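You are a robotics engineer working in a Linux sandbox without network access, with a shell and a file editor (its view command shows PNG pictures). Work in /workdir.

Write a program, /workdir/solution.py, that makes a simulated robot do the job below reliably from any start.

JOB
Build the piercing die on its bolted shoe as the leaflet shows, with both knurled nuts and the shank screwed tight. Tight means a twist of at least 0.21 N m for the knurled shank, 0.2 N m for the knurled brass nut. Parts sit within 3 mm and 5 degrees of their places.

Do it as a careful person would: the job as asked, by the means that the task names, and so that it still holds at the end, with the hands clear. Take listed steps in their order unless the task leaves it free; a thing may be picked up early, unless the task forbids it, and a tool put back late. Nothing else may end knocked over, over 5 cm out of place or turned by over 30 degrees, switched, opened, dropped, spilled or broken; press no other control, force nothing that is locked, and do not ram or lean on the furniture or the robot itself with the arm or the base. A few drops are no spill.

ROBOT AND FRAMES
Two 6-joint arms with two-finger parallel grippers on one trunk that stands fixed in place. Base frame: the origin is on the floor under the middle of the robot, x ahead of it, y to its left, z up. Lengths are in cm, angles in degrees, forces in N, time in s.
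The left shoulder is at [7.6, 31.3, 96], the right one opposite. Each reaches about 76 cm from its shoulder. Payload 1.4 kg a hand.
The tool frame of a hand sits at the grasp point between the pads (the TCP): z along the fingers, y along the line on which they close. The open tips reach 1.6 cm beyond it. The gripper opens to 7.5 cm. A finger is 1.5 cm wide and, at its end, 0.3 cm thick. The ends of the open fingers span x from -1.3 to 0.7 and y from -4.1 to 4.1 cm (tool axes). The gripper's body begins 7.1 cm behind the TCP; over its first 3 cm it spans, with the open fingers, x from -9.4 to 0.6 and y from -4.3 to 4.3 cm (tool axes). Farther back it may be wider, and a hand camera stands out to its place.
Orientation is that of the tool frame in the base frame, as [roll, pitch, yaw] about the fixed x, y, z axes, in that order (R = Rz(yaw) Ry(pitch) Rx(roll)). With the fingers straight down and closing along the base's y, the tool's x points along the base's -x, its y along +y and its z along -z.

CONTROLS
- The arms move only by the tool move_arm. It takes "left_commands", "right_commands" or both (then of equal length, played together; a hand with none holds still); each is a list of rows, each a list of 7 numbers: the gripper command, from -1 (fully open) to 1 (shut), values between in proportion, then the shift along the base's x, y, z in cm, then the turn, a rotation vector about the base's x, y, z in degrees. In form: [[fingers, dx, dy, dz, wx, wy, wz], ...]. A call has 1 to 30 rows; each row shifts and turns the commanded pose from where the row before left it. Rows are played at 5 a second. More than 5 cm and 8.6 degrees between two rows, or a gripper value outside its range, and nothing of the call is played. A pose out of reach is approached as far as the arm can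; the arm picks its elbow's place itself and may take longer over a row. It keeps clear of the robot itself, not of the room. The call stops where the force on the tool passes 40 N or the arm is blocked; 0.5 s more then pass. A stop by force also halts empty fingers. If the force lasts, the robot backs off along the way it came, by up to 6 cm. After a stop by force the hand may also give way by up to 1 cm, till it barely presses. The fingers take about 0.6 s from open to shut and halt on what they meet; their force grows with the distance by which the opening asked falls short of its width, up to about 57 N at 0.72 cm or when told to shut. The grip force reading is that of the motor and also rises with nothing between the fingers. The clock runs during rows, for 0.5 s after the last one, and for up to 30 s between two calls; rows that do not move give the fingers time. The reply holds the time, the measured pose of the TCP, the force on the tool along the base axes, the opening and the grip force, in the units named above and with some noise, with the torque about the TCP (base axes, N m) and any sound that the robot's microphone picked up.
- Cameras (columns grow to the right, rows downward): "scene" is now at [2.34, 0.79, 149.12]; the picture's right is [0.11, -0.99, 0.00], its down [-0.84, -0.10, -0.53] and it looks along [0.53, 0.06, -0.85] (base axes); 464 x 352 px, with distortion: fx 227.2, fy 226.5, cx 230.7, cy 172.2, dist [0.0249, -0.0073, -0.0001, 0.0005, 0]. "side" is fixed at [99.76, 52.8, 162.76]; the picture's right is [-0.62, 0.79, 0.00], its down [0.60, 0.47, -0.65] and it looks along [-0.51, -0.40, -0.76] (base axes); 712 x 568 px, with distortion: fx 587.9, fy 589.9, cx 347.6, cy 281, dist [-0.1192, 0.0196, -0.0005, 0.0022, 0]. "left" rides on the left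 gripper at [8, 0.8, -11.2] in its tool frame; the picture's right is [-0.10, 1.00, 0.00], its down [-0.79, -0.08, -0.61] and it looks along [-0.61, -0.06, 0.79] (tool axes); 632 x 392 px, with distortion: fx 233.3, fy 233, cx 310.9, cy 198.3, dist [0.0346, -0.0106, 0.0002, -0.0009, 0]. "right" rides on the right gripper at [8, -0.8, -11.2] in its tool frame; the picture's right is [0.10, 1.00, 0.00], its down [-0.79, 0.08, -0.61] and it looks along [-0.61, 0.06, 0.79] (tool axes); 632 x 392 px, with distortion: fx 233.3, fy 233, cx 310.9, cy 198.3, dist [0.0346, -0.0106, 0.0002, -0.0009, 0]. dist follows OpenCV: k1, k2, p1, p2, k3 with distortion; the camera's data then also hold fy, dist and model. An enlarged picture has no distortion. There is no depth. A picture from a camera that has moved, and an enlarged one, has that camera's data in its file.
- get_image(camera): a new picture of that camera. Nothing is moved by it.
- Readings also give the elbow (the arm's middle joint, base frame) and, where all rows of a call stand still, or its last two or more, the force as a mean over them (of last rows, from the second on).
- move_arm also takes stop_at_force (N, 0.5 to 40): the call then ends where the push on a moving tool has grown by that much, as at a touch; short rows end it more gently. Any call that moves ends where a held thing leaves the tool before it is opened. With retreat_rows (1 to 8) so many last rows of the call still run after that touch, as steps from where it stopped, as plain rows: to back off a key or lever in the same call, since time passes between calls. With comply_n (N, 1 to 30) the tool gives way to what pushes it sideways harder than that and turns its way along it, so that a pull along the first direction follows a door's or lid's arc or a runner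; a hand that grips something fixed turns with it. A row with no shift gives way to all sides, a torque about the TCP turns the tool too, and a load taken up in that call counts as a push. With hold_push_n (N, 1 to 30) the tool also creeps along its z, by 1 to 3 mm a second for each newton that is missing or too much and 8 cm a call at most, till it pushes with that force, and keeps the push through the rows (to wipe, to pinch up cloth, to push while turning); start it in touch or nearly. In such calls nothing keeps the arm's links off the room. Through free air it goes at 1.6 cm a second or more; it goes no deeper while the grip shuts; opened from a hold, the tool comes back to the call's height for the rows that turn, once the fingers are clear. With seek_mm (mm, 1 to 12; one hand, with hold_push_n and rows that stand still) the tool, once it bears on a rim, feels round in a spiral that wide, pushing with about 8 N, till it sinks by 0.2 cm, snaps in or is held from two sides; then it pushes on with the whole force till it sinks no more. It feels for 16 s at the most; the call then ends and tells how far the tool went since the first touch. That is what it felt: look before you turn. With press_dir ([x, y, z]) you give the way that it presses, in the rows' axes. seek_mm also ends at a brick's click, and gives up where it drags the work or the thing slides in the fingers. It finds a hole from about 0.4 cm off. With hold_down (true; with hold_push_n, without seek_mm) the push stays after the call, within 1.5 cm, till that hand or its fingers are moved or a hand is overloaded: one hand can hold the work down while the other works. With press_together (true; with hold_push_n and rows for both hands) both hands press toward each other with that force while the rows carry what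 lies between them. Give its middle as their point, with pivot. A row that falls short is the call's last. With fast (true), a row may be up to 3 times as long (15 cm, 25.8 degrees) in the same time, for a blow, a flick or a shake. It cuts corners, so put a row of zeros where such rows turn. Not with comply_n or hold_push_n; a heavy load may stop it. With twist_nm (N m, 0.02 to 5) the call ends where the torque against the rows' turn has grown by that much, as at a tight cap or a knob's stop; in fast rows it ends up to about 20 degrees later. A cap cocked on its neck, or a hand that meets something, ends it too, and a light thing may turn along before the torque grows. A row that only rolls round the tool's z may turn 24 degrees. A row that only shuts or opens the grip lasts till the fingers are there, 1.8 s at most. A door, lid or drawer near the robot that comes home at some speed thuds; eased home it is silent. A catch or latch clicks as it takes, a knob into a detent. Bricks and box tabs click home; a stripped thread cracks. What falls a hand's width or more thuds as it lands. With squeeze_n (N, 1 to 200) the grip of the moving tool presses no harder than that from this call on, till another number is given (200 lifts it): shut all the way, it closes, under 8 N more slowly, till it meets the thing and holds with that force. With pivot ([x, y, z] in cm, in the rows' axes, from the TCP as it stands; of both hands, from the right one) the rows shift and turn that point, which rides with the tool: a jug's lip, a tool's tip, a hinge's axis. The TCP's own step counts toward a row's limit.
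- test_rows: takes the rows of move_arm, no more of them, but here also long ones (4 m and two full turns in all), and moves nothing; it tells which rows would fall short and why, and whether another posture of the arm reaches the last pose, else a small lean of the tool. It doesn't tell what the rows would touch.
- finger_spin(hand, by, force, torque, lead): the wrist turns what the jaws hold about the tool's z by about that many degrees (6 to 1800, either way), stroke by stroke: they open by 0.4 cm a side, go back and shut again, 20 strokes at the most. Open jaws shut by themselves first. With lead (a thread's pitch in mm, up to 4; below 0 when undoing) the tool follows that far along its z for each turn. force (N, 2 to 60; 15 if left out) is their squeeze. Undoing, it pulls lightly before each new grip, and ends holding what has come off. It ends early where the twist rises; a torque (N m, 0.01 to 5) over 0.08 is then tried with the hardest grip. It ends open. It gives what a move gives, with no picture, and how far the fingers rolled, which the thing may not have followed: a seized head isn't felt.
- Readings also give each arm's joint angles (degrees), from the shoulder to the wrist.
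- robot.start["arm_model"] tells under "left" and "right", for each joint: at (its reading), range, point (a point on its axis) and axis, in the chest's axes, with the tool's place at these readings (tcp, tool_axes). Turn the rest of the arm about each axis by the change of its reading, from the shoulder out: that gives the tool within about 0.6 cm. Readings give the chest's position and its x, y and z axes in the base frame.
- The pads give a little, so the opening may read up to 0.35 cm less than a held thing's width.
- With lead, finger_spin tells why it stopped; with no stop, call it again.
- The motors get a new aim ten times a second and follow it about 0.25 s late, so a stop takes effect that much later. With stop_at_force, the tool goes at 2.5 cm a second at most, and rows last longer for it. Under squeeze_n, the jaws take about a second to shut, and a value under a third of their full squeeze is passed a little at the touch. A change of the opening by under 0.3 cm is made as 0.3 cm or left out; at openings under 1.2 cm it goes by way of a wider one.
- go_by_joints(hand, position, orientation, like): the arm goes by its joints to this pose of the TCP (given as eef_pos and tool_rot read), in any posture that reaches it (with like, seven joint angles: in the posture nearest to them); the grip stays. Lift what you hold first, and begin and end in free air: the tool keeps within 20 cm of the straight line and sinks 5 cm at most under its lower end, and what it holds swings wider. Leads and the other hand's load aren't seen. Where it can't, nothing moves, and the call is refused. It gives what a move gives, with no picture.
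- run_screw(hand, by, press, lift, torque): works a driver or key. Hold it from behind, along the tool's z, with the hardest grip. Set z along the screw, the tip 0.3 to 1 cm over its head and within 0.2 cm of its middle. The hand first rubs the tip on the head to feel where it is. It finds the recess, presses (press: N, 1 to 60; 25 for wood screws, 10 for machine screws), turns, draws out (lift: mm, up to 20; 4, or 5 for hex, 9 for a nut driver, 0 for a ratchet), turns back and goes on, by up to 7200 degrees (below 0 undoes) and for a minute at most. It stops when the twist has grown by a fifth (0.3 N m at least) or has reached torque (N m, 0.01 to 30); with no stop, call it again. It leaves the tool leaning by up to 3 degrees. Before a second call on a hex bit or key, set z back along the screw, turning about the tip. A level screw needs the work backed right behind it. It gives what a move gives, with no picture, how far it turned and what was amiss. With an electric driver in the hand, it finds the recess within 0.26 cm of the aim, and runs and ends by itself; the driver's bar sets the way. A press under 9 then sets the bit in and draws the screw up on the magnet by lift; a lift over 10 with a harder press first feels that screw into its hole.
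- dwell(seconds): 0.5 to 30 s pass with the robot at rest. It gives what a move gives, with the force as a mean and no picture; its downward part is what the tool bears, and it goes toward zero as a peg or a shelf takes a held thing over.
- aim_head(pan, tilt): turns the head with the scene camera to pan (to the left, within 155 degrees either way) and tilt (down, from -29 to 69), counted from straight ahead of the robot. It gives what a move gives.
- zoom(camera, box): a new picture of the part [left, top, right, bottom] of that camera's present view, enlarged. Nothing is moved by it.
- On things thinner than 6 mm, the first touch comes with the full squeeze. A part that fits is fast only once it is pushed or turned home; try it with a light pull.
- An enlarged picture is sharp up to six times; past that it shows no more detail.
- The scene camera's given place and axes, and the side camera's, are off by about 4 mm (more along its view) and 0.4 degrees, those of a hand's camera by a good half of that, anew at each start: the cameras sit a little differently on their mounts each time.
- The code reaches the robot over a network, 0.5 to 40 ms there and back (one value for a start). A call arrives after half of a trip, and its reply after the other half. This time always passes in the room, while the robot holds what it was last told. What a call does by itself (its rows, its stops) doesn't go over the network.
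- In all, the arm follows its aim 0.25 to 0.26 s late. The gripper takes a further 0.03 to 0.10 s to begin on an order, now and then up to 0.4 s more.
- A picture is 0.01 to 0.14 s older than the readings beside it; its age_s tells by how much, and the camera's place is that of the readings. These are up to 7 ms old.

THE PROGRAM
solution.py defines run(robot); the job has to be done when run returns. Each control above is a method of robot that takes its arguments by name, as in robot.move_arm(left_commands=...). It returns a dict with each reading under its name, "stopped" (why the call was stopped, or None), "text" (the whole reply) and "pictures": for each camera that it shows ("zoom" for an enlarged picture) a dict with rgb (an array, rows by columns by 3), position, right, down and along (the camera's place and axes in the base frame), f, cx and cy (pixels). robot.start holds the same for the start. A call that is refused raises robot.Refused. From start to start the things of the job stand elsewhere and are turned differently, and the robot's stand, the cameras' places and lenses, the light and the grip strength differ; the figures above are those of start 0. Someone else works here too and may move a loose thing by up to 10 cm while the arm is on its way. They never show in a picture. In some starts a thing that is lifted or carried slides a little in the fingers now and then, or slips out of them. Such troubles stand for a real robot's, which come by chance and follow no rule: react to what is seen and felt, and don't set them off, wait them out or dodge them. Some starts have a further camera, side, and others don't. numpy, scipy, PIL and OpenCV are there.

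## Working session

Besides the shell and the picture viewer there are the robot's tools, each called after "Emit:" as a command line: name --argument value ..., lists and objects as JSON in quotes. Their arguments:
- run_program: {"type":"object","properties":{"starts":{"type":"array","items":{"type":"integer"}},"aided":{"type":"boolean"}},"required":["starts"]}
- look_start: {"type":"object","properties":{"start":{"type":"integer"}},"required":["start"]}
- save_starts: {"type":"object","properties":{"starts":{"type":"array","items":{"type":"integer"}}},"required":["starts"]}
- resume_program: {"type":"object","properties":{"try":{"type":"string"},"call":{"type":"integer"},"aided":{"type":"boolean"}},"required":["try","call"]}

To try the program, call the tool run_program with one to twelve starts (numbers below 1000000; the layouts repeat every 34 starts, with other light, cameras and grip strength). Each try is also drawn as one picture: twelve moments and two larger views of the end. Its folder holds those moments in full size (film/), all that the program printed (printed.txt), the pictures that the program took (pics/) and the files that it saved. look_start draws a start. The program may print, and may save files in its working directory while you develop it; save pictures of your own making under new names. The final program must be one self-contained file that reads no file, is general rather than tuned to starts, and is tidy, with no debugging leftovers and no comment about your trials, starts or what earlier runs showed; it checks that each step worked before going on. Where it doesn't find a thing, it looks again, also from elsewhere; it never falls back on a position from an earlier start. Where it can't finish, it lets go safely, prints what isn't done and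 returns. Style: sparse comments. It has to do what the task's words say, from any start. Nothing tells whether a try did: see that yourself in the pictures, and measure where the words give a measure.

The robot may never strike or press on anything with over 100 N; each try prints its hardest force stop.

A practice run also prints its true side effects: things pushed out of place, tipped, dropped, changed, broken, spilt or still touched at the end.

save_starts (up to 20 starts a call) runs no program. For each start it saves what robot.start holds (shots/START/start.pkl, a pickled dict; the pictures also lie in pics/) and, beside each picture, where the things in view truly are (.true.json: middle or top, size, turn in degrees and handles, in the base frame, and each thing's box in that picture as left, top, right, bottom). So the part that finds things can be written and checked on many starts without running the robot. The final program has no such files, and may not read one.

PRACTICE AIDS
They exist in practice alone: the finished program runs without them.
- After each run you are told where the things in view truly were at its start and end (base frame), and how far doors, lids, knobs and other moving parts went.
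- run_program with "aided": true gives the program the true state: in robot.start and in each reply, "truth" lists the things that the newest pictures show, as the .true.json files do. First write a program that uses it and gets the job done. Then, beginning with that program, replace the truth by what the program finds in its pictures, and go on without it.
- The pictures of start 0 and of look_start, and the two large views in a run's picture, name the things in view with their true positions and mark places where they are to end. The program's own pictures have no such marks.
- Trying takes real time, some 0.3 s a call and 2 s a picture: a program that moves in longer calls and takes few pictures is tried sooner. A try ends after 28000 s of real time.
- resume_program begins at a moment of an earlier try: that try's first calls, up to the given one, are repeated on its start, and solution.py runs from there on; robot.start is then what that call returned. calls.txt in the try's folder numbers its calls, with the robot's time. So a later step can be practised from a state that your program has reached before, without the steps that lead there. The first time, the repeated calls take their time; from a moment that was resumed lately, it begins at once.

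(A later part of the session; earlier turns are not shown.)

```bash
cd /workdir; cat src/a_geom.py src/b_parts.py
```

```text
from collections import namedtuple
from contextlib import suppress
from functools import cached_property, lru_cache

import cv2
import numpy as np
from scipy.linalg import block_diag
from scipy.spatial.transform import Rotation

X, Y, Z = np.eye(3)
TABLE = 74.0


# ---------------------------------------------------------------- frames

def turn(vec):
    return cv2.Rodrigues(np.radians(np.asarray(vec, float)))[0]


def turn_of(R):
    return Rotation.from_matrix(R).as_rotvec(degrees=True)


def frame(p=(0, 0, 0), R=None):
    T = np.eye(4)
    T[:3, 3] = p
    if R is not None:
        T[:3, :3] = R
    return T


def hinge(axis, degrees):
    """Frames turned about x, y or z (0, 1, 2) by an angle or an array of them."""
    a, i, j = np.radians(degrees), (axis + 1) % 3, (axis + 2) % 3
    T = np.tile(np.eye(4), np.shape(a) + (1, 1))
    T[..., i, i] = T[..., j, j] = np.cos(a)
    T[..., j, i], T[..., i, j] = np.sin(a), -np.sin(a)
    return T


def inv(T):
    return np.linalg.inv(T)


def apply(T, P):
    return np.asarray(P) @ T[:3, :3].T + T[:3, 3]


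def flat(x, y, z, yaw=0.0):
    return frame((x, y, z), turn(Z * yaw))


def shifted(T, d):
    return frame(d) @ T


def nudged(T, d, about):
    """T shifted by d[:3] and turned by d[3:] about a point."""
    R = turn(d[3:])
    return frame(about + R @ (T[:3, 3] - about) + d[:3], R @ T[:3, :3])


def difference(A, B, point=np.zeros(3)):
    """The shift of a point of a frame, and the turn, that lead from pose A to pose B."""
    return np.r_[apply(B, point) - apply(A, point), turn_of(B[:3, :3] @ A[:3, :3].T)]


def heading(v):
    return np.degrees(np.arctan2(v[1], v[0]))


def angle(a, b):
    return np.degrees(np.arctan2(norm(np.cross(a, b)), np.dot(a, b)))


def norm(v):
    return np.linalg.norm(v, axis=-1)


def unit(v):
    return v / (norm(v)[..., None] + 1e-12)


def wrap(a, period=360.0):
    return (a + period / 2) % period - period / 2


def swing(a, b):
    """The smallest turn that takes direction a to direction b."""
    return turn(unit(np.cross(a, b)) * angle(a, b))


# ---------------------------------------------------------------- solids

def segment(a, b, step):
    a, b = np.asarray(a, float), np.asarray(b, float)
    n = max(2, int(norm(b - a) / step))
    return a + np.outer((np.arange(n) + .5) / n, b - a), np.tile(unit(b - a), (n, 1))


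def circle(x, y, z, r, step):
    n = max(12, int(2 * np.pi * r / step))
    a = (np.arange(n) + .5) * 2 * np.pi / n
    return np.c_[x + r * np.cos(a), y + r * np.sin(a), np.full(n, z)], np.c_[-np.sin(a), np.cos(a), np.zeros(n)]


class Round:
    """A turned solid along z, given by (z, radius) corners of its outside and of its bore."""

    def __init__(self, outside, bore=(), x=0.0, y=0.0, rims=None):
        self.outside, self.bore = np.array(outside, float), np.array(bore, float)
        self.x, self.y = x, y
        self.rims = list(outside) + list(bore) if rims is None else rims
        r = self.outside[:, 1].max()
        self.low = np.array([x - r, y - r, self.outside[0, 0]])
        self.high = np.array([x + r, y + r, self.outside[-1, 0]])

    def distance(self, P):
        r, z = np.hypot(P[..., 0] - self.x, P[..., 1] - self.y), P[..., 2]
        out = r - np.interp(z, *self.outside.T)
        if len(self.bore):
            out = np.maximum(out, np.interp(z, *self.bore.T) - r)
        up = np.maximum(self.low[2] - z, z - self.high[2])
        return np.where((out > 0) & (up > 0), np.hypot(out, up), np.maximum(out, up))

    def edges(self, eye, step):
        found = [circle(self.x, self.y, z, r, step) for z, r in self.rims]
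        dx, dy = eye[0] - self.x, eye[1] - self.y
        for (z0, r), (z1, r1) in zip(self.outside, self.outside[1:]):
            if abs(r - r1) < 1e-6 and z1 - z0 > .25 and np.hypot(dx, dy) > 1.2 * r:
                for side in (1, -1):
                    a = np.arctan2(dy, dx) + side * np.arccos(r / np.hypot(dx, dy))
                    x, y = self.x + r * np.cos(a), self.y + r * np.sin(a)
                    found.append(segment((x, y, z0), (x, y, z1), step))
        return found


class Slab:
    """A box with upright holes, given as (x, radius), along its middle line."""

    def __init__(self, length, width, z0, z1, holes=(), x=0.0):
        self.low = np.array([x - length / 2, -width / 2, z0])
        self.high = np.array([x + length / 2, width / 2, z1])
        self.holes = holes

    def distance(self, P):
        d = np.maximum(self.low - P, P - self.high)
        out = norm(np.maximum(d, 0)) + np.minimum(d.max(-1), 0)
        for x, r in self.holes:
            out = np.maximum(out, r - np.hypot(P[..., 0] - x, P[..., 1]))
        return out

    def edges(self, eye, step):
        (x0, y0, z0), (x1, y1, z1) = self.low, self.high
        ring = [(x0, y0), (x1, y0), (x1, y1), (x0, y1)]
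        found = []
        for a, b in zip(ring, ring[1:] + ring[:1]):
            found += [segment((*a, z), (*b, z), 1.5 * step) for z in (z0, z1)]
            found.append(segment((*a, z0), (*a, z1), 1.5 * step))
        return found + [circle(x, 0, z1, r, step) for x, r in self.holes]


def crosses(solid, A, B, margin, samples=24):
    """Which of the lines from the points A to the point B pass through a solid."""
    D = B - A
    D = np.where(np.abs(D) < 1e-9, 1e-9, D)
    t0, t1 = (solid.low - max(margin, 0) - A) / D, (solid.high + max(margin, 0) - A) / D
    near, far = np.maximum(np.minimum(t0, t1).max(1), 0), np.minimum(np.maximum(t0, t1).min(1), 1)
    hit = far > near
    if hit.any():
        t = near[hit, None] + (far - near)[hit, None] * ((np.arange(samples) + .5) / samples) ** 1.5
        hit[hit] = solid.distance(A[hit, None] + t[..., None] * D[hit, None]).min(1) < margin
    return hit


class Finger:
    """One finger in the tool frame: a wedge whose inner face lies half the opening from the middle."""

    def __init__(self, side, opening):
        self.side, self.half = side, opening / 2
        ys = side * self.half, side * (self.half + 3.2)
        self.low, self.high = np.array([-9.6, min(ys), -7.3]), np.array([.65, max(ys), 1.6])

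    @staticmethod
    def back(z):
        return np.interp(z, (-5.6, -4.2, 1.6), (-9.6, -5.9, -.6))

    @staticmethod
    def thickness(z):
        return np.interp(z, (-6, -1.3, 1.6), (3.1, .76, .22))

    def distance(self, P):
        x, u, z = P[..., 0], self.side * P[..., 1] - self.half, P[..., 2]
        return np.max([x - .65, .74 * (self.back(z) - x), -u, .92 * (u - self.thickness(z)), z - 1.6, -7.3 - z], 0)


class Lines:
    """Edges without a body."""

    def __init__(self, lines):
        self.lines = np.array(lines)
        self.low, self.high = self.lines.min((0, 1)), self.lines.max((0, 1))

    def distance(self, P):
        return np.ones(P.shape[:-1])

    def edges(self, eye, step):
        return [segment(a, b, step) for a, b in self.lines]


class Shape:
    def __init__(self, name, solids, tint=None, grip=None, weight=0.0):
        self.name, self.solids, self.tint, self.grip, self.weight = name, solids, tint, grip, weight
        self.low = np.min([s.low for s in solids], 0)
        self.high = np.max([s.high for s in solids], 0)
        self.middle, self.radius = (self.low + self.high) / 2, norm(self.high - self.low) / 2
        self.round = len(solids) == 1 and isinstance(solids[0], Round)

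    def distance(self, P):
        return np.min([s.distance(P) for s in self.solids], 0)

    @cached_property
    def filling(self):
        axes = (np.linspace(a, b, int((b - a) / .15) + 2) for a, b in zip(self.low, self.high))
        P = np.stack(np.meshgrid(*axes), -1).reshape(-1, 3)
        return P[self.distance(P) < .03]

    @cached_property
    def centre(self):
        return self.filling.mean(0)

    @cached_property
    def skin(self):
        return np.random.default_rng(0).permutation(self.filling[self.distance(self.filling) > -.12])

    @cached_property
    def lying(self):
        """The pose in which a turned part rests on its side, top end toward x."""
        corners = self.solids[0].outside - (self.centre[2], 0)
        leans = np.radians(np.arange(-25, 25.1, .5))
        heights = (np.outer(np.cos(leans), corners[:, 1]) + np.outer(np.sin(leans), corners[:, 0])).max(1)
        R = turn(Y * (90 + np.degrees(leans[heights.argmin()])))
        return frame(Z * heights.min() - R @ Z * self.centre[2], R)


def leeway(shift, turns, R=np.eye(3)):
    """Covariance of a pose from its spreads along (cm) and about (degrees) the axes R."""
    A = np.kron(np.eye(2), R) * np.maximum(np.r_[shift * np.ones(3), turns * np.ones(3)], 1e-3)
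    return A @ A.T


class Body:
    """A shape at a pose. Once loosened, a fit may move it about its pivot, and its riders with it."""

    def __init__(self, shape, pose, riders=()):
        self.shape, self.pose, self.riders = shape, pose, riders
        self.give = self.expected = self.pivot = self.spread = None

    def loosen(self, give, pivot=None):
        self.give, self.expected = give, self.pose
        self.pivot = self.shape.middle if pivot is None else pivot
        return self

    def move_to(self, pose):
        move, self.pose = pose @ inv(self.pose), pose
        for rider in self.riders:
            rider.pose = move @ rider.pose
            if getattr(rider, 'expected', None) is not None:
                rider.expected = move @ rider.expected

    @property
    def name(self):
        return self.shape.name

    @property
    def position(self):
        return self.pose[:3, 3]

    @property
    def axis(self):
        return self.pose[:3, 2]

    @property
    def middle(self):
        return apply(self.pose, self.shape.middle)

    def points(self, count=None):
        return apply(self.pose, self.shape.skin[:count])

    def distance(self, P):
        return self.shape.distance(apply(inv(self.pose), P))

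    def edges(self, eye, step):
        eye = apply(inv(self.pose), eye)
        P, D = (np.vstack(v) for v in zip(*(e for s in self.shape.solids for e in s.edges(eye, step))))
        seen = ~np.any([crosses(s, P, eye, -.015) for s in self.shape.solids], 0)
        return P[seen], D[seen]

    def hides(self, P, eye, margin):
        way = unit(P - eye)
        near = norm(np.cross(self.middle - eye, way)) < self.shape.radius + .2
        if near.any():
            back = inv(self.pose)
            P, eye = apply(back, P[near]), apply(back, eye)
            near[near] = np.any([crosses(s, P, eye, margin) for s in self.shape.solids], 0)
        return near


# ---------------------------------------------------------------- the kit

def tube(radius, height, bore, bevel=0.0, sink=0.0):
    return Round(bevelled(radius, 0, height, bevel), bevelled(bore, 0, height, -sink))


def bevelled(radius, z0, z1, bevel):
    ends = [(z0, radius - bevel), (z0 + abs(bevel), radius), (z1 - abs(bevel), radius), (z1, radius - bevel)]
    return ends if bevel else ends[1:3]


def pairs(*holes):
    return [(side * x, r) for x, r in holes for side in (1, -1)]


def stud(x, radius, z0, z1):
    top = [(z1 - .11, radius), (z1, radius - .11)]
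    return Round([(z0, radius)] + top, x=x, rims=top)


# Where a part is held: its width there, the stretch of its axis with that width, and the height of the finger tips;
# and where it is pressed: the opening of the fingers, and the height of the face that their tips bear on.
Grip = namedtuple('Grip', 'width low high tip straddle face')

SHOE = Shape('shoe', [Slab(22, 8.38, 0, 2.39, pairs((8.5, .815)))]
             + [Slab(2.6, 5.95, 0, .85, x=x) for x in (12.3, -12.3)]
             + [stud(x, .39, 2.39, 7.39) for x in (4, -4)]
             + [Round([(.85, .72), (1.4, .72)], x=x, y=y, rims=[(1.4, .62)]) for x in (12.35, -12.35) for y in (1.6, -1.6)], 'grey')
RACK_HOLES = [(-8.6, .91), (-3.6, .91), (.9, .5), (4.9, .5), (8.7, .38)]
RACK = Shape('rack', [Slab(21.9, 4.8, 0, 2.83, RACK_HOLES)], 'beech')
LEAFLET = Shape('leaflet', [Slab(42, .5, 0, 31)], 'grey')

BLOCK = Shape('block', [Slab(10.4, 4.6, 0, 1.6, pairs((4, .435), (1.6, .822)) + [(0, .325)])],
              'grey', Grip(4.6, 0, 1.6, .3, 2.6, 1.6), 5.2)
STRIPPER = Shape('stripper', [Slab(10.4, 4.6, 0, .8, pairs((4, .44), (1.6, .48)))], 'gold', Grip(4.6, 0, .8, .15, 2.6, .8), 2)
HOLDER = Shape('holder', [Slab(21.6, 4.6, 0, 1.4, pairs((8.5, 1.24), (1.6, .425))), stud(0, .5, 1.4, 4.4)],
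               'red', Grip(1, 1.4, 4.3, 1.8, 2.6, 1.4), 6)
BUTTON = Shape('button', [tube(.8, 1.6, .433, .104)], 'grey', Grip(1.6, .1, 1.5, .85, 0, 1.6))
PIN = Shape('pin', [Round([(0, .22), (.085, .305), (1.2, .305), (1.21, .6), (1.946, .6), (2.1, .446)])],
            'grey', Grip(1.2, 1.2, 1.95, 1.2, 0, 2.1))
SPACER = Shape('spacer', [tube(1.1, 1, .433, .05, .05)], 'green', Grip(2.2, 0, 1, .2, 1.5, 1))
NUT = Shape('nut', [tube(1.192, 1.2, .432, 0, .083)], 'gold', Grip(2.4, 0, 1.2, .3, 1.6, 1.2))
PILLAR = Shape('pillar', [Round(bevelled(.8, 0, 10.8, .16))], 'grey', Grip(1.6, .15, 10.65, 8.2, 0, 10.8), 1.7)
SPRING = Shape('spring', [tube(1.595, 5.2, .911)], 'blue', Grip(3.2, 0, 5.2, 3, 2.4, 5.2), 1)
BUSH = Shape('bush', [Round(bevelled(1.7, 0, .8, .05) + [(.81, 1.2), (2.257, 1.2), (2.4, 1.057)], bevelled(.836, 0, 2.4, -.05))],
             'gold', Grip(2.4, .8, 2.25, 1.25, 2.8, .8), .7)
PUNCH = Shape('punch', [Round([(0, .4), (4.59, .4), (4.6, .65), (5.24, .65), (5.3, .59)])], 'grey', Grip(1.3, 4.6, 5.25, 4.6, 0, 5.3))
DISC = Shape('disc', [tube(2.6, .8, .528)], 'grey', Grip(5.2, 0, .8, .15, 2.6, .8), 1.3)
SHANK = Shape('shank', [Round([(0, 1.52), (1.19, 1.52), (1.2, 1.21), (4.17, 1.21), (4.37, 1.01)], [(0, .55), (1.6, .55), (1.61, -2)],
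                              rims=[(0, 1.52), (0, .55), (1.19, 1.52), (1.2, 1.21), (4.17, 1.21), (4.37, 1.01)])],
              'grey', Grip(2.4, 1.2, 4.15, 2, 0, 4.37), 1.6)

# Colours as (log red/green, log green/blue) against the table's wood, and how far they may stray.
TINTS = dict(red=(.9, -.13, .45), gold=(.15, .85, .55), green=(-.75, .13, .4), blue=(-.5, -.8, .3),
             grey=(-.2, -.36, .26), beech=(.11, .05, .07), wood=(0, 0, .1))

REVERSIBLE = (BUTTON, SPACER, NUT, PILLAR, SPRING, DISC)
UNSTEADY = (PIN, PILLAR, PUNCH)
THREADED = (NUT, SHANK)

# Where each part goes on the shoe: its x and z there, the part that guides it in, the level at which that begins,
# and how far above its seat the fingers have to let it go.
Seat = namedtuple('Seat', 'shape x z guide entry drop')
SEATS = [Seat(shape, x, *rest) for shape, xs, *rest in (
    (BLOCK, (0,), 2.39, SHOE, 7.39, 0),
    (BUTTON, (-1.6, 1.6), 2.39, BLOCK, 3.99, .9),
    (PIN, (0,), 2.79, BLOCK, 3.99, .2),
    (SPACER, (-4, 4), 3.99, SHOE, 7.39, 0),
    (STRIPPER, (0,), 4.99, SHOE, 7.39, 0),
    (NUT, (-4, 4), 5.79, SHOE, 7.39, .8),
    (PILLAR, (-8.5, 8.5), .4, SHOE, 2.39, 0),
    (SPRING, (-8.5, 8.5), 2.39, PILLAR, 11.2, 0),
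    (BUSH, (-8.5, 8.5), 7.59, PILLAR, 11.2, 0),
    (HOLDER, (0,), 8.39, BUSH, 9.99, 0),
    (PUNCH, (-1.6, 1.6), 5.19, HOLDER, 9.79, .2),
    (DISC, (0,), 10.49, HOLDER, 12.79, 0),
    (SHANK, (0,), 11.29, HOLDER, 12.79, .8)) for x in xs]
```

```bash
cd /workdir; cat src/c_fit.py src/d_find.py
```

```text
# ---------------------------------------------------------------- fitting models to pictures

class View:
    """An undistorted picture and the pose of its camera."""

    def __init__(self, pic):
        self.f, self.centre = pic['f'], np.array([pic['cx'], pic['cy']])
        rgb = np.ascontiguousarray(pic['rgb'])
        if pic.get('dist') is not None:
            lens = np.array([[self.f, 0, pic['cx']], [0, pic.get('fy', self.f), pic['cy']], [0, 0, 1]])
            square = np.array([[self.f, 0, pic['cx']], [0, self.f, pic['cy']], [0, 0, 1]])
            rgb = cv2.undistort(rgb, lens, np.array(pic['dist'], float), None, square)
        u, _, v = np.linalg.svd(np.c_[pic['right'], pic['down'], pic['along']])
        self.pose = frame(pic['position'], u @ v)
        self.rgb = rgb
        self.size = np.array(rgb.shape[1::-1])
        soft = cv2.GaussianBlur(rgb.astype(np.float32), (0, 0), .8)
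        self.tones = cv2.transform(soft, np.array([[.33, .34, .33], [.75, -.75, 0], [.4, .4, -.8]]))
        rows = self.tones[::4]
        grain = np.median((norm(np.diff(rows, axis=1)) / (rows[:, 1:, 0] + 25))[rows[:, 1:, 0] > 0])
        self.faint = max(.012, 1.6 * grain)

    @property
    def eye(self):
        return self.pose[:3, 3]

    def project(self, P):
        C = apply(inv(self.pose), P)
        return C[..., :2] / np.maximum(C[..., 2:], 1e-3) * self.f + self.centre

    def ray(self, uv):
        uv = (np.asarray(uv, float) - self.centre) / self.f
        return np.concatenate([uv, np.ones(uv.shape[:-1] + (1,))], -1) @ self.pose[:3, :3].T

    def on_level(self, uv, z):
        d = self.ray(uv)
        return self.eye + d * ((z - self.eye[2]) / np.minimum(d[..., 2:], -1e-3))

    def inside(self, uv, margin=3):
        return np.all((uv > margin) & (uv < self.size - 1 - margin), -1)

    def normals(self, P, D):
        along = unit(self.project(P + .01 * D) - self.project(P))
        return np.c_[-along[:, 1], along[:, 0]]

    @cached_property
    def edges(self):
        """Edge direction at doubled angle, saturated in contrast."""
        gx, gy = (cv2.Sobel(self.tones, -1, *d) for d in ((1, 0), (0, 1)))
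        scale = (8 * (self.tones[..., 0] + 25)) ** 2
        xx, yy, xy = (np.einsum('ijk,ijk->ij', a, b) / scale for a, b in ((gx, gx), (gy, gy), (gx, gy)))
        around = cv2.GaussianBlur(xx + yy, (0, 0), 2.5)
        return np.dstack([xx - yy, 2 * xy]) / (.5 * (xx + yy) + around + np.float32(1.5 * self.faint) ** 2)[..., None]

    def nearest_edges(self, uv, n, reach):
        step = .5 if reach <= 4 else 1.0
        offsets = np.arange(-reach - 2 * step, reach + 2.1 * step, step)
        line = uv[:, None] + offsets[:, None] * n[:, None]
        along = 1.3 * np.c_[-n[:, 1], n[:, 0]][:, None]
        tones = sum(sample(self.tones, line + k * along) for k in (-1, 0, 1)) / 3
        slope = norm(tones[:, 2:] - tones[:, :-2]) / (2 * step)
        a, b, c = slope[:, :-2], slope[:, 1:-1], slope[:, 2:]
        contrast = b / (tones[:, 2:-2, 0] + 25)
        place = offsets[2:-2] + step * .5 * (a - c) / np.minimum(a - 2 * b + c, -1e-6)
        clear = contrast ** 2 / (contrast ** 2 + (2 * self.faint) ** 2)
        merit = ((b >= a) & (b > c) & (contrast > self.faint)) * clear * np.exp(-(place / reach) ** 2 * 1.5)
        rows, best = np.arange(len(uv)), merit.argmax(1)
        found = merit[rows, best] > 0
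        return np.where(found, place[rows, best], 0), found * clear[rows, best]


def sample(image, uv):
    shape = uv.shape[:-1]
    uv = uv.reshape(-1, 2).astype(np.float32)
    rows = np.zeros((len(uv) // 512 + 1, 512, 2), np.float32)
    rows.reshape(-1, 2)[:len(uv)] = uv
    got = cv2.remap(image, rows, None, cv2.INTER_LINEAR, borderMode=cv2.BORDER_REPLICATE)
    return got.reshape(len(rows) * 512, -1)[:len(uv)].reshape(shape + image.shape[2:])


def support(field, uv, n):
    """How well the edges of a picture run along model points with normals n, point by point."""
    both = sample(field, uv)
    return both[..., 0] * (n[:, 0] ** 2 - n[:, 1] ** 2) + both[..., 1] * 2 * n[:, 0] * n[:, 1]


def outline(view, body, others=(), spacing=4.0):
    """Points (body frame) on those edges of a body that a view shows, and the edges' directions."""
    step = spacing * norm(body.middle - view.eye) / view.f
    P, D = body.edges(view.eye, step)
    W = apply(body.pose, P)
    keep = view.inside(view.project(W)) & ((W - view.eye) @ view.pose[:3, 2] > 2)
    P, D, W = P[keep], D[keep], W[keep]
    for other in others:
        if other is not body and len(P):
            keep = ~other.hides(W, view.eye, .1 if other.name == 'hand' else -.015)
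            P, D, W = P[keep], D[keep], W[keep]
    return P, D


def drawn(view, body, P, D, pose=None):
    pose = body.pose if pose is None else pose
    W = apply(pose, P)
    return view.project(W), view.normals(W, D @ pose[:3, :3].T)


def match(view, body, others=()):
    """Mean edge support of a body as it is posed, and the number of points behind it."""
    P, D = outline(view, body, others, 2.5)
    if len(P) < 8:
        return 0.0, len(P)
    uv, n = drawn(view, body, P, D)
    return float(np.max([support(view.edges, uv + k * n, n) for k in (-.7, 0, .7)], 0).mean()), len(P)


def slide(field, uv, n, reach, blur):
    """Edge support for every shift of a drawn outline within reach (pixels)."""
    low = np.floor(uv.min(0)).astype(int) - int(2 * blur)
    size = np.ceil(uv.max(0)).astype(int) - low + 1 + int(2 * blur)
    at = np.rint(uv - low).astype(int)
    stencil = np.zeros((size[1], size[0], 2), np.float32)
    np.add.at(stencil, (at[:, 1], at[:, 0]), np.c_[n[:, 0] ** 2 - n[:, 1] ** 2, 2 * n[:, 0] * n[:, 1]] / len(uv))
    move = np.float32([[1, 0, reach - low[0]], [0, 1, reach - low[1]]])
    window = cv2.warpAffine(field, move, tuple(int(s) for s in size + 2 * reach), flags=cv2.INTER_NEAREST)
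    return cv2.matchTemplate(window, cv2.GaussianBlur(stencil, (0, 0), blur), cv2.TM_CCORR)


def peak(score):
    _, best, _, at = cv2.minMaxLoc(score)
    return best, np.array(at, float)


def likeliest(view, shape, poses, count, reach=2.5):
    """The few of many poses whose outlines fit a view best, each shifted level by up to so many cm to where it does."""
    scale, found = .4, []
    field = cv2.resize(view.edges, None, fx=scale, fy=scale, interpolation=cv2.INTER_AREA)
    for pose in poses:
        body = Body(shape, pose)
        P, D = outline(view, body)
        if len(P) > 15:
            uv, n = drawn(view, body, P, D)
            pixels = int(reach * scale * view.f / norm(body.middle - view.eye))
            score, at = peak(slide(field, (uv + .5) * scale - .5, n, pixels, 1.5))
            found.append((score, shifted(pose, view.on_level(view.project(body.middle) + (at - pixels) / scale, body.middle[2]) - body.middle)))
    return [pose for _, pose in sorted(found, key=lambda hit: -hit[0])[:count]]


def offset(body):
    """Shift of the pivot and turn that have led a loosened body away from where it was expected."""
    return difference(body.expected, body.pose, body.pivot)


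def sensitivity(view, W, n, body, movers):
    """How far points W of a body move in a picture, along n, for each shift and turn of the movers."""
    C = apply(inv(view.pose), W)
    pull = np.c_[n, -(n * C[:, :2]).sum(1) / C[:, 2]] * (view.f / C[:, 2:]) @ view.pose[:3, :3].T
    J = np.zeros((len(W), len(movers), 6))
    for k, mover in enumerate(movers):
        sign = int(mover is body or body in mover.riders) - int(view in mover.riders)
        if sign:
            J[:, k] = sign * np.c_[pull, np.radians(np.cross(W - apply(mover.pose, mover.pivot), pull))]
    return J.reshape(len(W), -1)


def advance(movers, step):
    for mover, d in zip(movers, step.reshape(-1, 6)):
        mover.move_to(nudged(mover.pose, d, apply(mover.pose, mover.pivot)))


def refine(views, bodies, others=(), reaches=(6, 4, 3, 2, 1.5, 1.5), hand=None):
    """Moves the loosened bodies, and the hand that the views ride on, till the bodies' edges lie on those of the views."""
    movers = [b for b in [*bodies, hand] if b is not None and b.give is not None]
    prior = block_diag(*(np.linalg.inv(b.give) for b in movers))
    everything = [*bodies, *(o for o in others if o not in bodies)]
    for k, reach in enumerate(reaches):
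        if k % 3 == 0:
            lines = [(v, b, *outline(v, b, everything)) for v in views for b in bodies]
        rows = [(np.zeros((1, len(prior))), [0.], [0.])]
        for view, body, P, D in lines:
            if len(P) >= 4:
                uv, n = drawn(view, body, P, D)
                miss, weight = view.nearest_edges(uv, n, reach)
                rows.append((sensitivity(view, apply(body.pose, P), n, body, movers), miss, weight / max(1, len(P) / 120)))
        J, miss, weight = (np.concatenate(v) for v in zip(*rows))
        back = -prior @ np.concatenate([offset(b) for b in movers])
        step, noise = np.zeros(len(prior)), max(.5, reach / 3)
        for _ in range(4):
            w = weight / (1 + ((miss - J @ step) / noise) ** 2) / (3 * noise) ** 2
            info = prior + J.T @ (J * w[:, None])
            step = np.linalg.solve(info, back + J.T @ (w * miss))
        advance(movers, step)
    spread = np.linalg.inv(info)
    for k, mover in enumerate(movers):
        mover.spread = spread[6 * k:6 * k + 6, 6 * k:6 * k + 6]


def agreement(view, bodies, others):
    found = [match(view, b, [*bodies, *others]) for b in bodies]
    return sum(score * count for score, count in found) / max(sum(count for _, count in found), 40)


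def lock_on(view, bodies, others=(), hand=None):
    """Searches a view over all the leeway of the bodies and the hand, fits there, and tells how well."""
    movers = [b for b in [*bodies, hand] if b is not None and b.give is not None]
    lines = [(b, *outline(view, b, [*bodies, *others])) for b in bodies]
    lines = [(*drawn(view, b, P, D), np.stack([sensitivity(view, apply(b.pose, P), np.tile(e, (len(P), 1)), b, movers)
                                               for e in np.eye(2)], 1)) for b, P, D in lines if len(P)]
    if sum(len(line[0]) for line in lines) < 15:
        return 0.0
    uv, n, G = (np.concatenate(v) for v in zip(*lines))
    give, mean = block_diag(*(b.give for b in movers)), G.mean(0)
    drift = mean @ give @ mean.T + np.eye(2)
    gain = give @ mean.T @ np.linalg.inv(drift)
    draws = np.random.default_rng(0).multivariate_normal(np.zeros(len(give)), give - gain @ mean @ give, 60, check_valid='ignore')
    draws[0] = 0
    warp = np.sqrt(np.mean(((G @ draws.T) * n[..., None]).sum(1) ** 2))
    scale = float(np.clip(2 / warp, .25, .7))
    field = cv2.resize(view.edges, None, fx=scale, fy=scale, interpolation=cv2.INTER_AREA)
    reach = int(min(3.5 * np.sqrt(drift.diagonal().max()) + 4, 260) * scale)
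    grid = np.stack(np.meshgrid(*[np.arange(-reach, reach + 1) / scale] * 2), -1)
    likely = np.exp(-((grid @ np.linalg.inv(drift)) * grid).sum(-1) / 40).astype(np.float32)
    peaks = []
    for draw in draws[:int(np.clip(8 * (warp * scale) ** 2, 4, 60))]:
        score, at = peak(slide(field, (uv + G @ draw + .5) * scale - .5, n, reach, 1.2) * likely)
        peaks.append((score, draw + gain @ (at - reach) / scale))
    things = movers + [rider for mover in movers for rider in mover.riders]

    def state():
        return [(thing, thing.pose, getattr(thing, 'expected', None)) for thing in things]

    def restore(saved):
        for thing, pose, expected in saved:
            thing.pose, thing.expected = pose, expected

    start, tried = state(), []
    for _, step in sorted(peaks, key=lambda p: -p[0])[:5] + [(0, 0 * draws[0])]:
        restore(start)
        advance(movers, step)
        refine([view], bodies, others, (12, 9, 7, 5, 3, 2) if scale < .4 else (6, 4, 3, 2), hand)
        strain = sum(offset(b) @ np.linalg.solve(b.give, offset(b)) for b in movers if b is hand or len(movers) == 1)
        tried.append((agreement(view, bodies, others) - min(.004 * strain, .1), state()))
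        if tried[-1][0] > .8:
            break
    score, best = max(tried, key=lambda t: t[0])
    restore(best)
    return score


# ---------------------------------------------------------------- finding things

CELL, CORNER, CELLS = .2, np.array([-10., -100.]), (550, 1000)
BENCH = np.array([[16, -95.], [78, 95.]])


def cells(P):
    at = ((P[..., :2] - CORNER) / CELL).astype(int)
    return np.clip(at[..., 0], 0, CELLS[0] - 1), np.clip(at[..., 1], 0, CELLS[1] - 1)


def relief(bodies):
    """The height of the table and all that is on it, cell by cell."""
    heights = np.full(CELLS, TABLE, np.float32)
    for body in bodies:
        P = body.points()
        np.maximum.at(heights, cells(P), P[:, 2].astype(np.float32))
    return heights


def disc(radius):
    return cv2.getStructuringElement(cv2.MORPH_ELLIPSE, (2 * round(radius) + 1,) * 2)


class Overview(View):
    """Pictures from one place, joined into one that looks straight down, with maps of its colours."""

    SCALE = 12.0

    def __init__(self, views):
        eye, (low, high) = views[0].eye, BENCH
        f, (cy, cx) = self.SCALE * (eye[2] - TABLE), (high - eye[:2]) * self.SCALE
        size = tuple(int(s) for s in (high - low)[::-1] * self.SCALE)
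        total = np.zeros(size[::-1] + (4,), np.float32)
        for view in views:
            free = np.pad(np.ones(view.size[::-1] - 2, np.uint8), 1)
            weight = np.minimum(cv2.distanceTransform(free, cv2.DIST_L2, 3), 10)[..., None]
            lens = np.array([[view.f, 0, view.centre[0]], [0, view.f, view.centre[1]], [0, 0, 1]])
            H = np.array([[f, 0, cx], [0, f, cy], [0, 0, 1]]) @ np.array([-Y, -X, -Z]) @ view.pose[:3, :3] @ np.linalg.inv(lens)
            total += cv2.warpPerspective(np.dstack([view.rgb * weight, weight]), H, size, flags=cv2.INTER_CUBIC)
        rgb = np.clip(total[..., :3] / np.maximum(total[..., 3:], .1), 0, 255).astype(np.uint8)
        super().__init__(dict(rgb=rgb, f=f, cx=cx, cy=cy, position=eye, right=-Y, down=-X, along=-Z))
        self.seen = total[..., 3] > 1
        self.hues = -np.diff(np.log(cv2.GaussianBlur(rgb, (0, 0), 1) + np.float32(4)), axis=2)
        hues = self.hues[::3, ::3][self.seen[::3, ::3]]
        woody = hues[(hues[:, 1] > .1) & (hues[:, 1] < .6)]
        self.hues -= np.median(woody if len(woody) else hues, 0)
        self.tints = {name: np.clip(2.5 - 2 * np.hypot(self.hues[..., 0] - a, self.hues[..., 1] - b) / stray, 0, 1) * self.seen
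                      for name, (a, b, stray) in TINTS.items()}
        self.strange = np.max([self.tints[name] for name in TINTS if name not in ('wood', 'beech')], 0)

    def table(self):
        """Corners of the table top."""
        wood = cv2.morphologyEx((self.tints['wood'] > .5).astype(np.uint8), cv2.MORPH_OPEN, np.ones((13, 13)))
        rim = max(cv2.findContours(wood, cv2.RETR_EXTERNAL, cv2.CHAIN_APPROX_SIMPLE)[0], key=cv2.contourArea)
        return self.on_level(cv2.convexHull(rim)[:, 0], TABLE)

    def keep_to(self, corners):
        self.corners = corners
        top, over = (self.within(P) for P in (corners, np.vstack([corners, corners + 5 * Z])))
        self.strange *= cv2.erode(top, disc(8))
        for tint in self.tints.values():
            tint *= over

    def within(self, P):
        return cv2.fillConvexPoly(np.zeros(self.seen.shape, np.uint8), cv2.convexHull(self.project(P).astype(np.int32)), 1)

    def leaflet(self):
        """The leaflet's stand, from the lower rim of the largest pale patch at the back."""
        pale = (self.tints['grey'] > .5) & (self.tones[..., 0] > .8 * np.median(self.tones[..., 0][self.tints['wood'] > .5]))
        pale = cv2.morphologyEx(pale.astype(np.uint8), cv2.MORPH_OPEN, np.ones((3, 3)))
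        _, labels, stats, _ = cv2.connectedComponentsWithStats(pale)
        back = [k for k in range(1, len(stats)) if stats[k, 2] > 25 * self.SCALE and stats[k, 1] < 5 * self.SCALE]
        if not back:
            return None
        patch = labels == max(back, key=lambda k: stats[k, 4])
        columns = np.flatnonzero(patch.any(0))
        rim = self.on_level(np.c_[columns, len(patch) - 1 - patch[::-1, columns].argmax(0)], TABLE)
        lines = [(a, unit(b - a)) for a, b in zip(rim[::5], rim[len(rim) // 3::5])]
        on_line = max((rim[norm(np.cross(rim - a, d)) < .25] for a, d in lines), key=len)
        return Body(LEAFLET, flat(*(on_line[0] + on_line[-1]) / 2, heading(on_line[0] - on_line[-1])) @ frame(R=turn(X * 22)))

    def explain(self, body, others=()):
        """Takes a found body's edges and colour out of the search for further things."""
        mask = np.zeros(self.seen.shape, np.uint8)
        uv = np.rint(self.project(apply(body.pose, outline(self, body, others, 1)[0]))).astype(int)
        mask[uv[:, 1], uv[:, 0]] = 1
        self.edges[cv2.dilate(mask, disc(2)) > 0] = 0
        uv = self.project(body.points())
        uv = np.rint(uv[self.inside(uv)]).astype(int)
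        mask[uv[:, 1], uv[:, 0]] = 1
        self.strange[cv2.dilate(mask, disc(7)) > 0] = 0
        if body.shape not in (SHOE, BLOCK):
            self.tints[body.shape.tint][cv2.dilate(mask, disc(2)) > 0] = 0

    def patches(self, tint=None, least=.25):
        """Middles and areas of the patches that no found body explains, largest first."""
        mask = (self.strange * (self.tints[tint] if tint else 1) > .5).astype(np.uint8)
        mask = cv2.morphologyEx(cv2.morphologyEx(mask, cv2.MORPH_OPEN, disc(1)), cv2.MORPH_CLOSE, disc(4))
        _, _, stats, middles = cv2.connectedComponentsWithStats(mask)
        found = zip(middles[1:], stats[1:, 4] / self.SCALE ** 2)
        return sorted((p for p in found if p[1] > least), key=lambda p: -p[1])

    def hints(self, shape, rests, count):
        """Likely places and rests of a shape, by the rims and colour of its top alone, and the middle of each rest's top."""
        coarse = not shape.round
        step = 5 if coarse else 2 if len(rests) > 1 else 1
        field = cv2.GaussianBlur(self.edges, (0, 0), .6 * step + .3).reshape(-1, 2)
        tint = self.tints[shape.tint]
        near = cv2.blur(tint, (int(self.SCALE * (4 if coarse else 1.5)),) * 2)
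        spots = np.argwhere(near[::step, ::step] > (.4 if coarse else .2))[:, ::-1] * step
        best, which, tops = np.zeros(len(spots)), np.zeros(len(spots), int), []
        for k, rest in enumerate(rests):
            body = Body(shape, rest)
            P, D = body.edges(body.middle + 50 * Z, max(.15, shape.radius / 15))
            P, D = apply(rest, P), D @ rest[:3, :3].T
            tops.append(np.array([*body.middle[:2], np.median(P[:, 2])]))
            level = abs(P[:, 2] - tops[k][2]) < .4
            face = body.points(600)
            face = face[face[:, 2] > tops[k][2] - .2][:30]
            scale = -self.f / (self.eye[2] - TABLE - tops[k][2])

            def places(points, spots):
                uv = np.rint((points - tops[k])[:, 1::-1] * scale).astype(int)
                return (spots @ (1, self.size[0]))[:, None] + uv @ (1, self.size[0])

            cover = tint.ravel().take(places(face, spots), mode='clip').mean(1)
            good = np.flatnonzero(cover > (.55 if coarse else .25))
            a, b = D[level, 0], -D[level, 1]
            rims = field.take(places(P[level], spots[good]), 0, mode='clip').reshape(len(good), 2 * len(a))
            score = rims @ np.c_[a * a - b * b, 2 * a * b].ravel().astype(np.float32) / len(a) * np.minimum(cover[good], .8)
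            better = score > best[good]
            best[good[better]], which[good[better]] = score[better], k
        found = []
        while len(found) < count and len(best) and best.max() > .04:
            i = best.argmax()
            found.append((spots[i], which[i]))
            best[norm(spots - spots[i]) < self.SCALE * min(shape.radius * .6, 1.5)] = 0
        return found, tops

    def rate(self, body, others):
        P, D = outline(self, body, others, 2)
        share = len(P) / max(len(outline(self, body, (), 2)[0]), 1)
        uv, n = drawn(self, body, P, D)
        seen = sample(self.seen.astype(np.uint8), uv) > 0
        face = body.points(150)
        face = face[~np.any([o.hides(face, self.eye, 0) for o in others] + [np.zeros(len(face))], 0)]
        if seen.sum() < 12 or len(face) < 10:
            return 0.0
        rims = np.max([support(self.edges, uv + k * n, n) for k in (-.7, 0, .7)], 0)[seen].mean()
        cover = sample(self.tints[body.shape.tint], self.project(face)).mean()
        return rims * min(1, .4 + cover * (3 if body.shape is PILLAR else 1.2)) * min(1, .5 + share * seen.mean())

    def aimed(self, body):
        """Shifts a body by up to 1.5 cm to where its whole outline fits best, and tells how well."""
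        P, D = outline(self, body, (), 3)
        if len(P) < 8:
            return 0.0
        uv, n = drawn(self, body, P, D)
        score, at = peak(slide(self.edges, uv, n, 18, 1.2))
        body.pose = shifted(body.pose, self.on_level(self.project(body.middle) + at - 18, body.middle[2]) - body.middle)
        return score

    def confirms(self, body, others):
        """Whether a body is still in its place, or hidden there."""
        twin = Body(body.shape, body.pose)
        if len(outline(self, twin, others)[0]) < .4 * len(outline(self, twin)[0]):
            return True
        self.aimed(twin)
        refine([self], [twin.loosen(leeway((.3, .3, 0), (0, 0, 3)))], others, (3, 2, 1.5))
        if self.rate(twin, others) < .25:
            return False
        body.pose = twin.pose
        return True

    def search(self, shape, rests, known, count):
        """Fitted and rated bodies of a shape, on the table or on known things."""
        heights, found = relief(known), []
        hints, tops = self.hints(shape, rests, count)
        if shape.round:
            hints += [(uv, 0) for uv, _ in self.patches(shape.tint)[:count] if all(norm(uv - h[0]) > 5 for h in hints)]
        for uv, k in hints:
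            levels = np.arange(TABLE + 14, TABLE + .5, -.05)
            below = heights[cells(self.on_level(uv, levels[:, None] + tops[k][2]))]
            perches = [*below[abs(below - levels) < .04][:1]] if shape.round else []
            for z in [TABLE] + perches:
                tries = range(len(rests)) if shape.round else {k, (k + len(rests) // 2) % len(rests)} if shape is RACK else [k]
                bodies = [Body(shape, shifted(rests[i], self.on_level(uv, z + tops[i][2]) - tops[i])) for i in tries]
                for body in sorted(bodies, key=self.aimed)[-2:] if shape.round or shape is RACK else bodies:
                    near = [o for o in known if norm((o.middle - body.middle)[:2]) < o.shape.radius + shape.radius + 12]
                    refine([self], [body.loosen(leeway((.5, .5, 0), (0, 0, 8)))], near, (4, 3, 2, 1.5) if len(rests) > 1 else (2, 1.5))
                    if inland(self.corners, body.middle) > 0 and not any(clash(body, o) for o in near):
                        found.append((self.rate(body, near), body))
        return found


def inland(corners, p):
    return cv2.pointPolygonTest(corners[:, :2].astype(np.float32), (float(p[0]), float(p[1])), True)


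def clash(a, b):
    if norm(a.middle - b.middle) > a.shape.radius + b.shape.radius:
        return False
    small, large = sorted((a, b), key=lambda body: body.shape.radius)
    P = small.points(300)
    return np.mean(large.distance(P) < -.15) > .04 or (large.shape.round and np.mean(
        norm(np.cross(P - large.position, large.axis)) < large.shape.grip.width / 2) > .5 and abs(a.middle - b.middle)[2] < 1.5)


def rests_of(shape, upset=False):
    """The kinds of pose in which a shape may rest on a level top at the origin: as it is laid out, or also after a fall."""
    if not shape.round:
        return [[flat(0, 0, 0, yaw) for yaw in np.arange(0, 360 if shape is RACK else 180, 40 / shape.radius)]]
    kinds = [[np.eye(4)]]
    if upset and shape not in REVERSIBLE:
        kinds.append([frame(shape.high[2] * Z) @ hinge(1, 180)])
    if shape in (SHANK, PIN) or upset and shape is not DISC:
        yaws = np.arange(0, 180 if shape in REVERSIBLE else 360, min(20, 25 / shape.radius))
        kinds.append([flat(0, 0, 0, yaw) @ shape.lying for yaw in yaws])
    return kinds


def take_overview(robot, pan=0, tilt=57):
    robot.aim_head(pan=pan, tilt=tilt)
    whole = View(robot.get_image(camera='scene')['pictures']['scene'])
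    uv = whole.project(np.stack(np.meshgrid(np.arange(19, 77, 2.), np.arange(-82, 83, 2.), TABLE + 1), -1).reshape(-1, 3))
    uv = uv[whole.inside(uv, -4)]
    (w, h), tiles = whole.size * whole.f / 1100, []
    for top in np.arange(max(uv[:, 1].min() - 6, 0), uv[:, 1].max(), h - 4):
        band = np.clip(uv[abs(uv[:, 1] - top - h / 2) < h / 2 + 6, 0], 0, whole.size[0])
        top = min(top, whole.size[1] - h)
        for left in np.linspace(band.min(), band.max() - w, int((np.ptp(band) - 4) / (w - 4)) + 1):
            box = np.round([left, top, left + w, top + h], 1).tolist()
            tiles.append(View(robot.zoom(camera='scene', box=box)['pictures']['zoom']))
    overview = Overview(tiles)
    overview.keep_to(overview.table())
    return overview


def find_parts(overview, known, wanted, upset=False, ghosts=()):
    """Finds as many as it can of the wanted shapes, the plain ones first so that they explain their edges."""
    known, wanted, found = list(known), list(wanted), []

    def offer(score, body):
        haunted = any(g.shape is body.shape and norm(g.middle - body.middle) < .8 for g in ghosts)
        if score > .3 and body.shape in wanted and not haunted and not any(clash(body, other) for other in known):
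            note('  found %s %.2f' % (body.name, score), body.position, body.axis)  # dev
            wanted.remove(body.shape)
            found.append(body)
            known.append(body)
            overview.explain(body, known)

    def racked(shape):
        for rack in [body for body in known if body.shape is RACK]:
            for x, bore in RACK_HOLES:
                if shape in wanted and 0 < bore - shape.solids[0].outside[1, 1] < .2:
                    body = Body(shape, rack.pose @ frame((x, 0, .6))).loosen(leeway((.1, .1, 0), (2, 2, 0)), Z)
                    refine([overview], [body], known, (4, 3, 2, 1.5))
                    yield overview.rate(body, known) + .05, body

    for body in known:
        overview.explain(body, known)
    for group in ([SHOE], [RACK], [PILLAR, PUNCH], [HOLDER], [STRIPPER], [BLOCK], [DISC, SPRING, SPACER, BUSH, NUT, SHANK], [BUTTON], [PIN]):
        rated = [hit for shape in group if shape in (PILLAR, PUNCH) for hit in racked(shape)]
        rated += [hit for shape in group if shape in wanted and (upset or shape not in (PILLAR, PUNCH)) for rests in rests_of(shape, upset)
                  for hit in overview.search(shape, rests, known, wanted.count(shape) + 4)]
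        for hit in sorted(rated, key=lambda hit: -hit[0]):
            offer(*hit)
    return found
```

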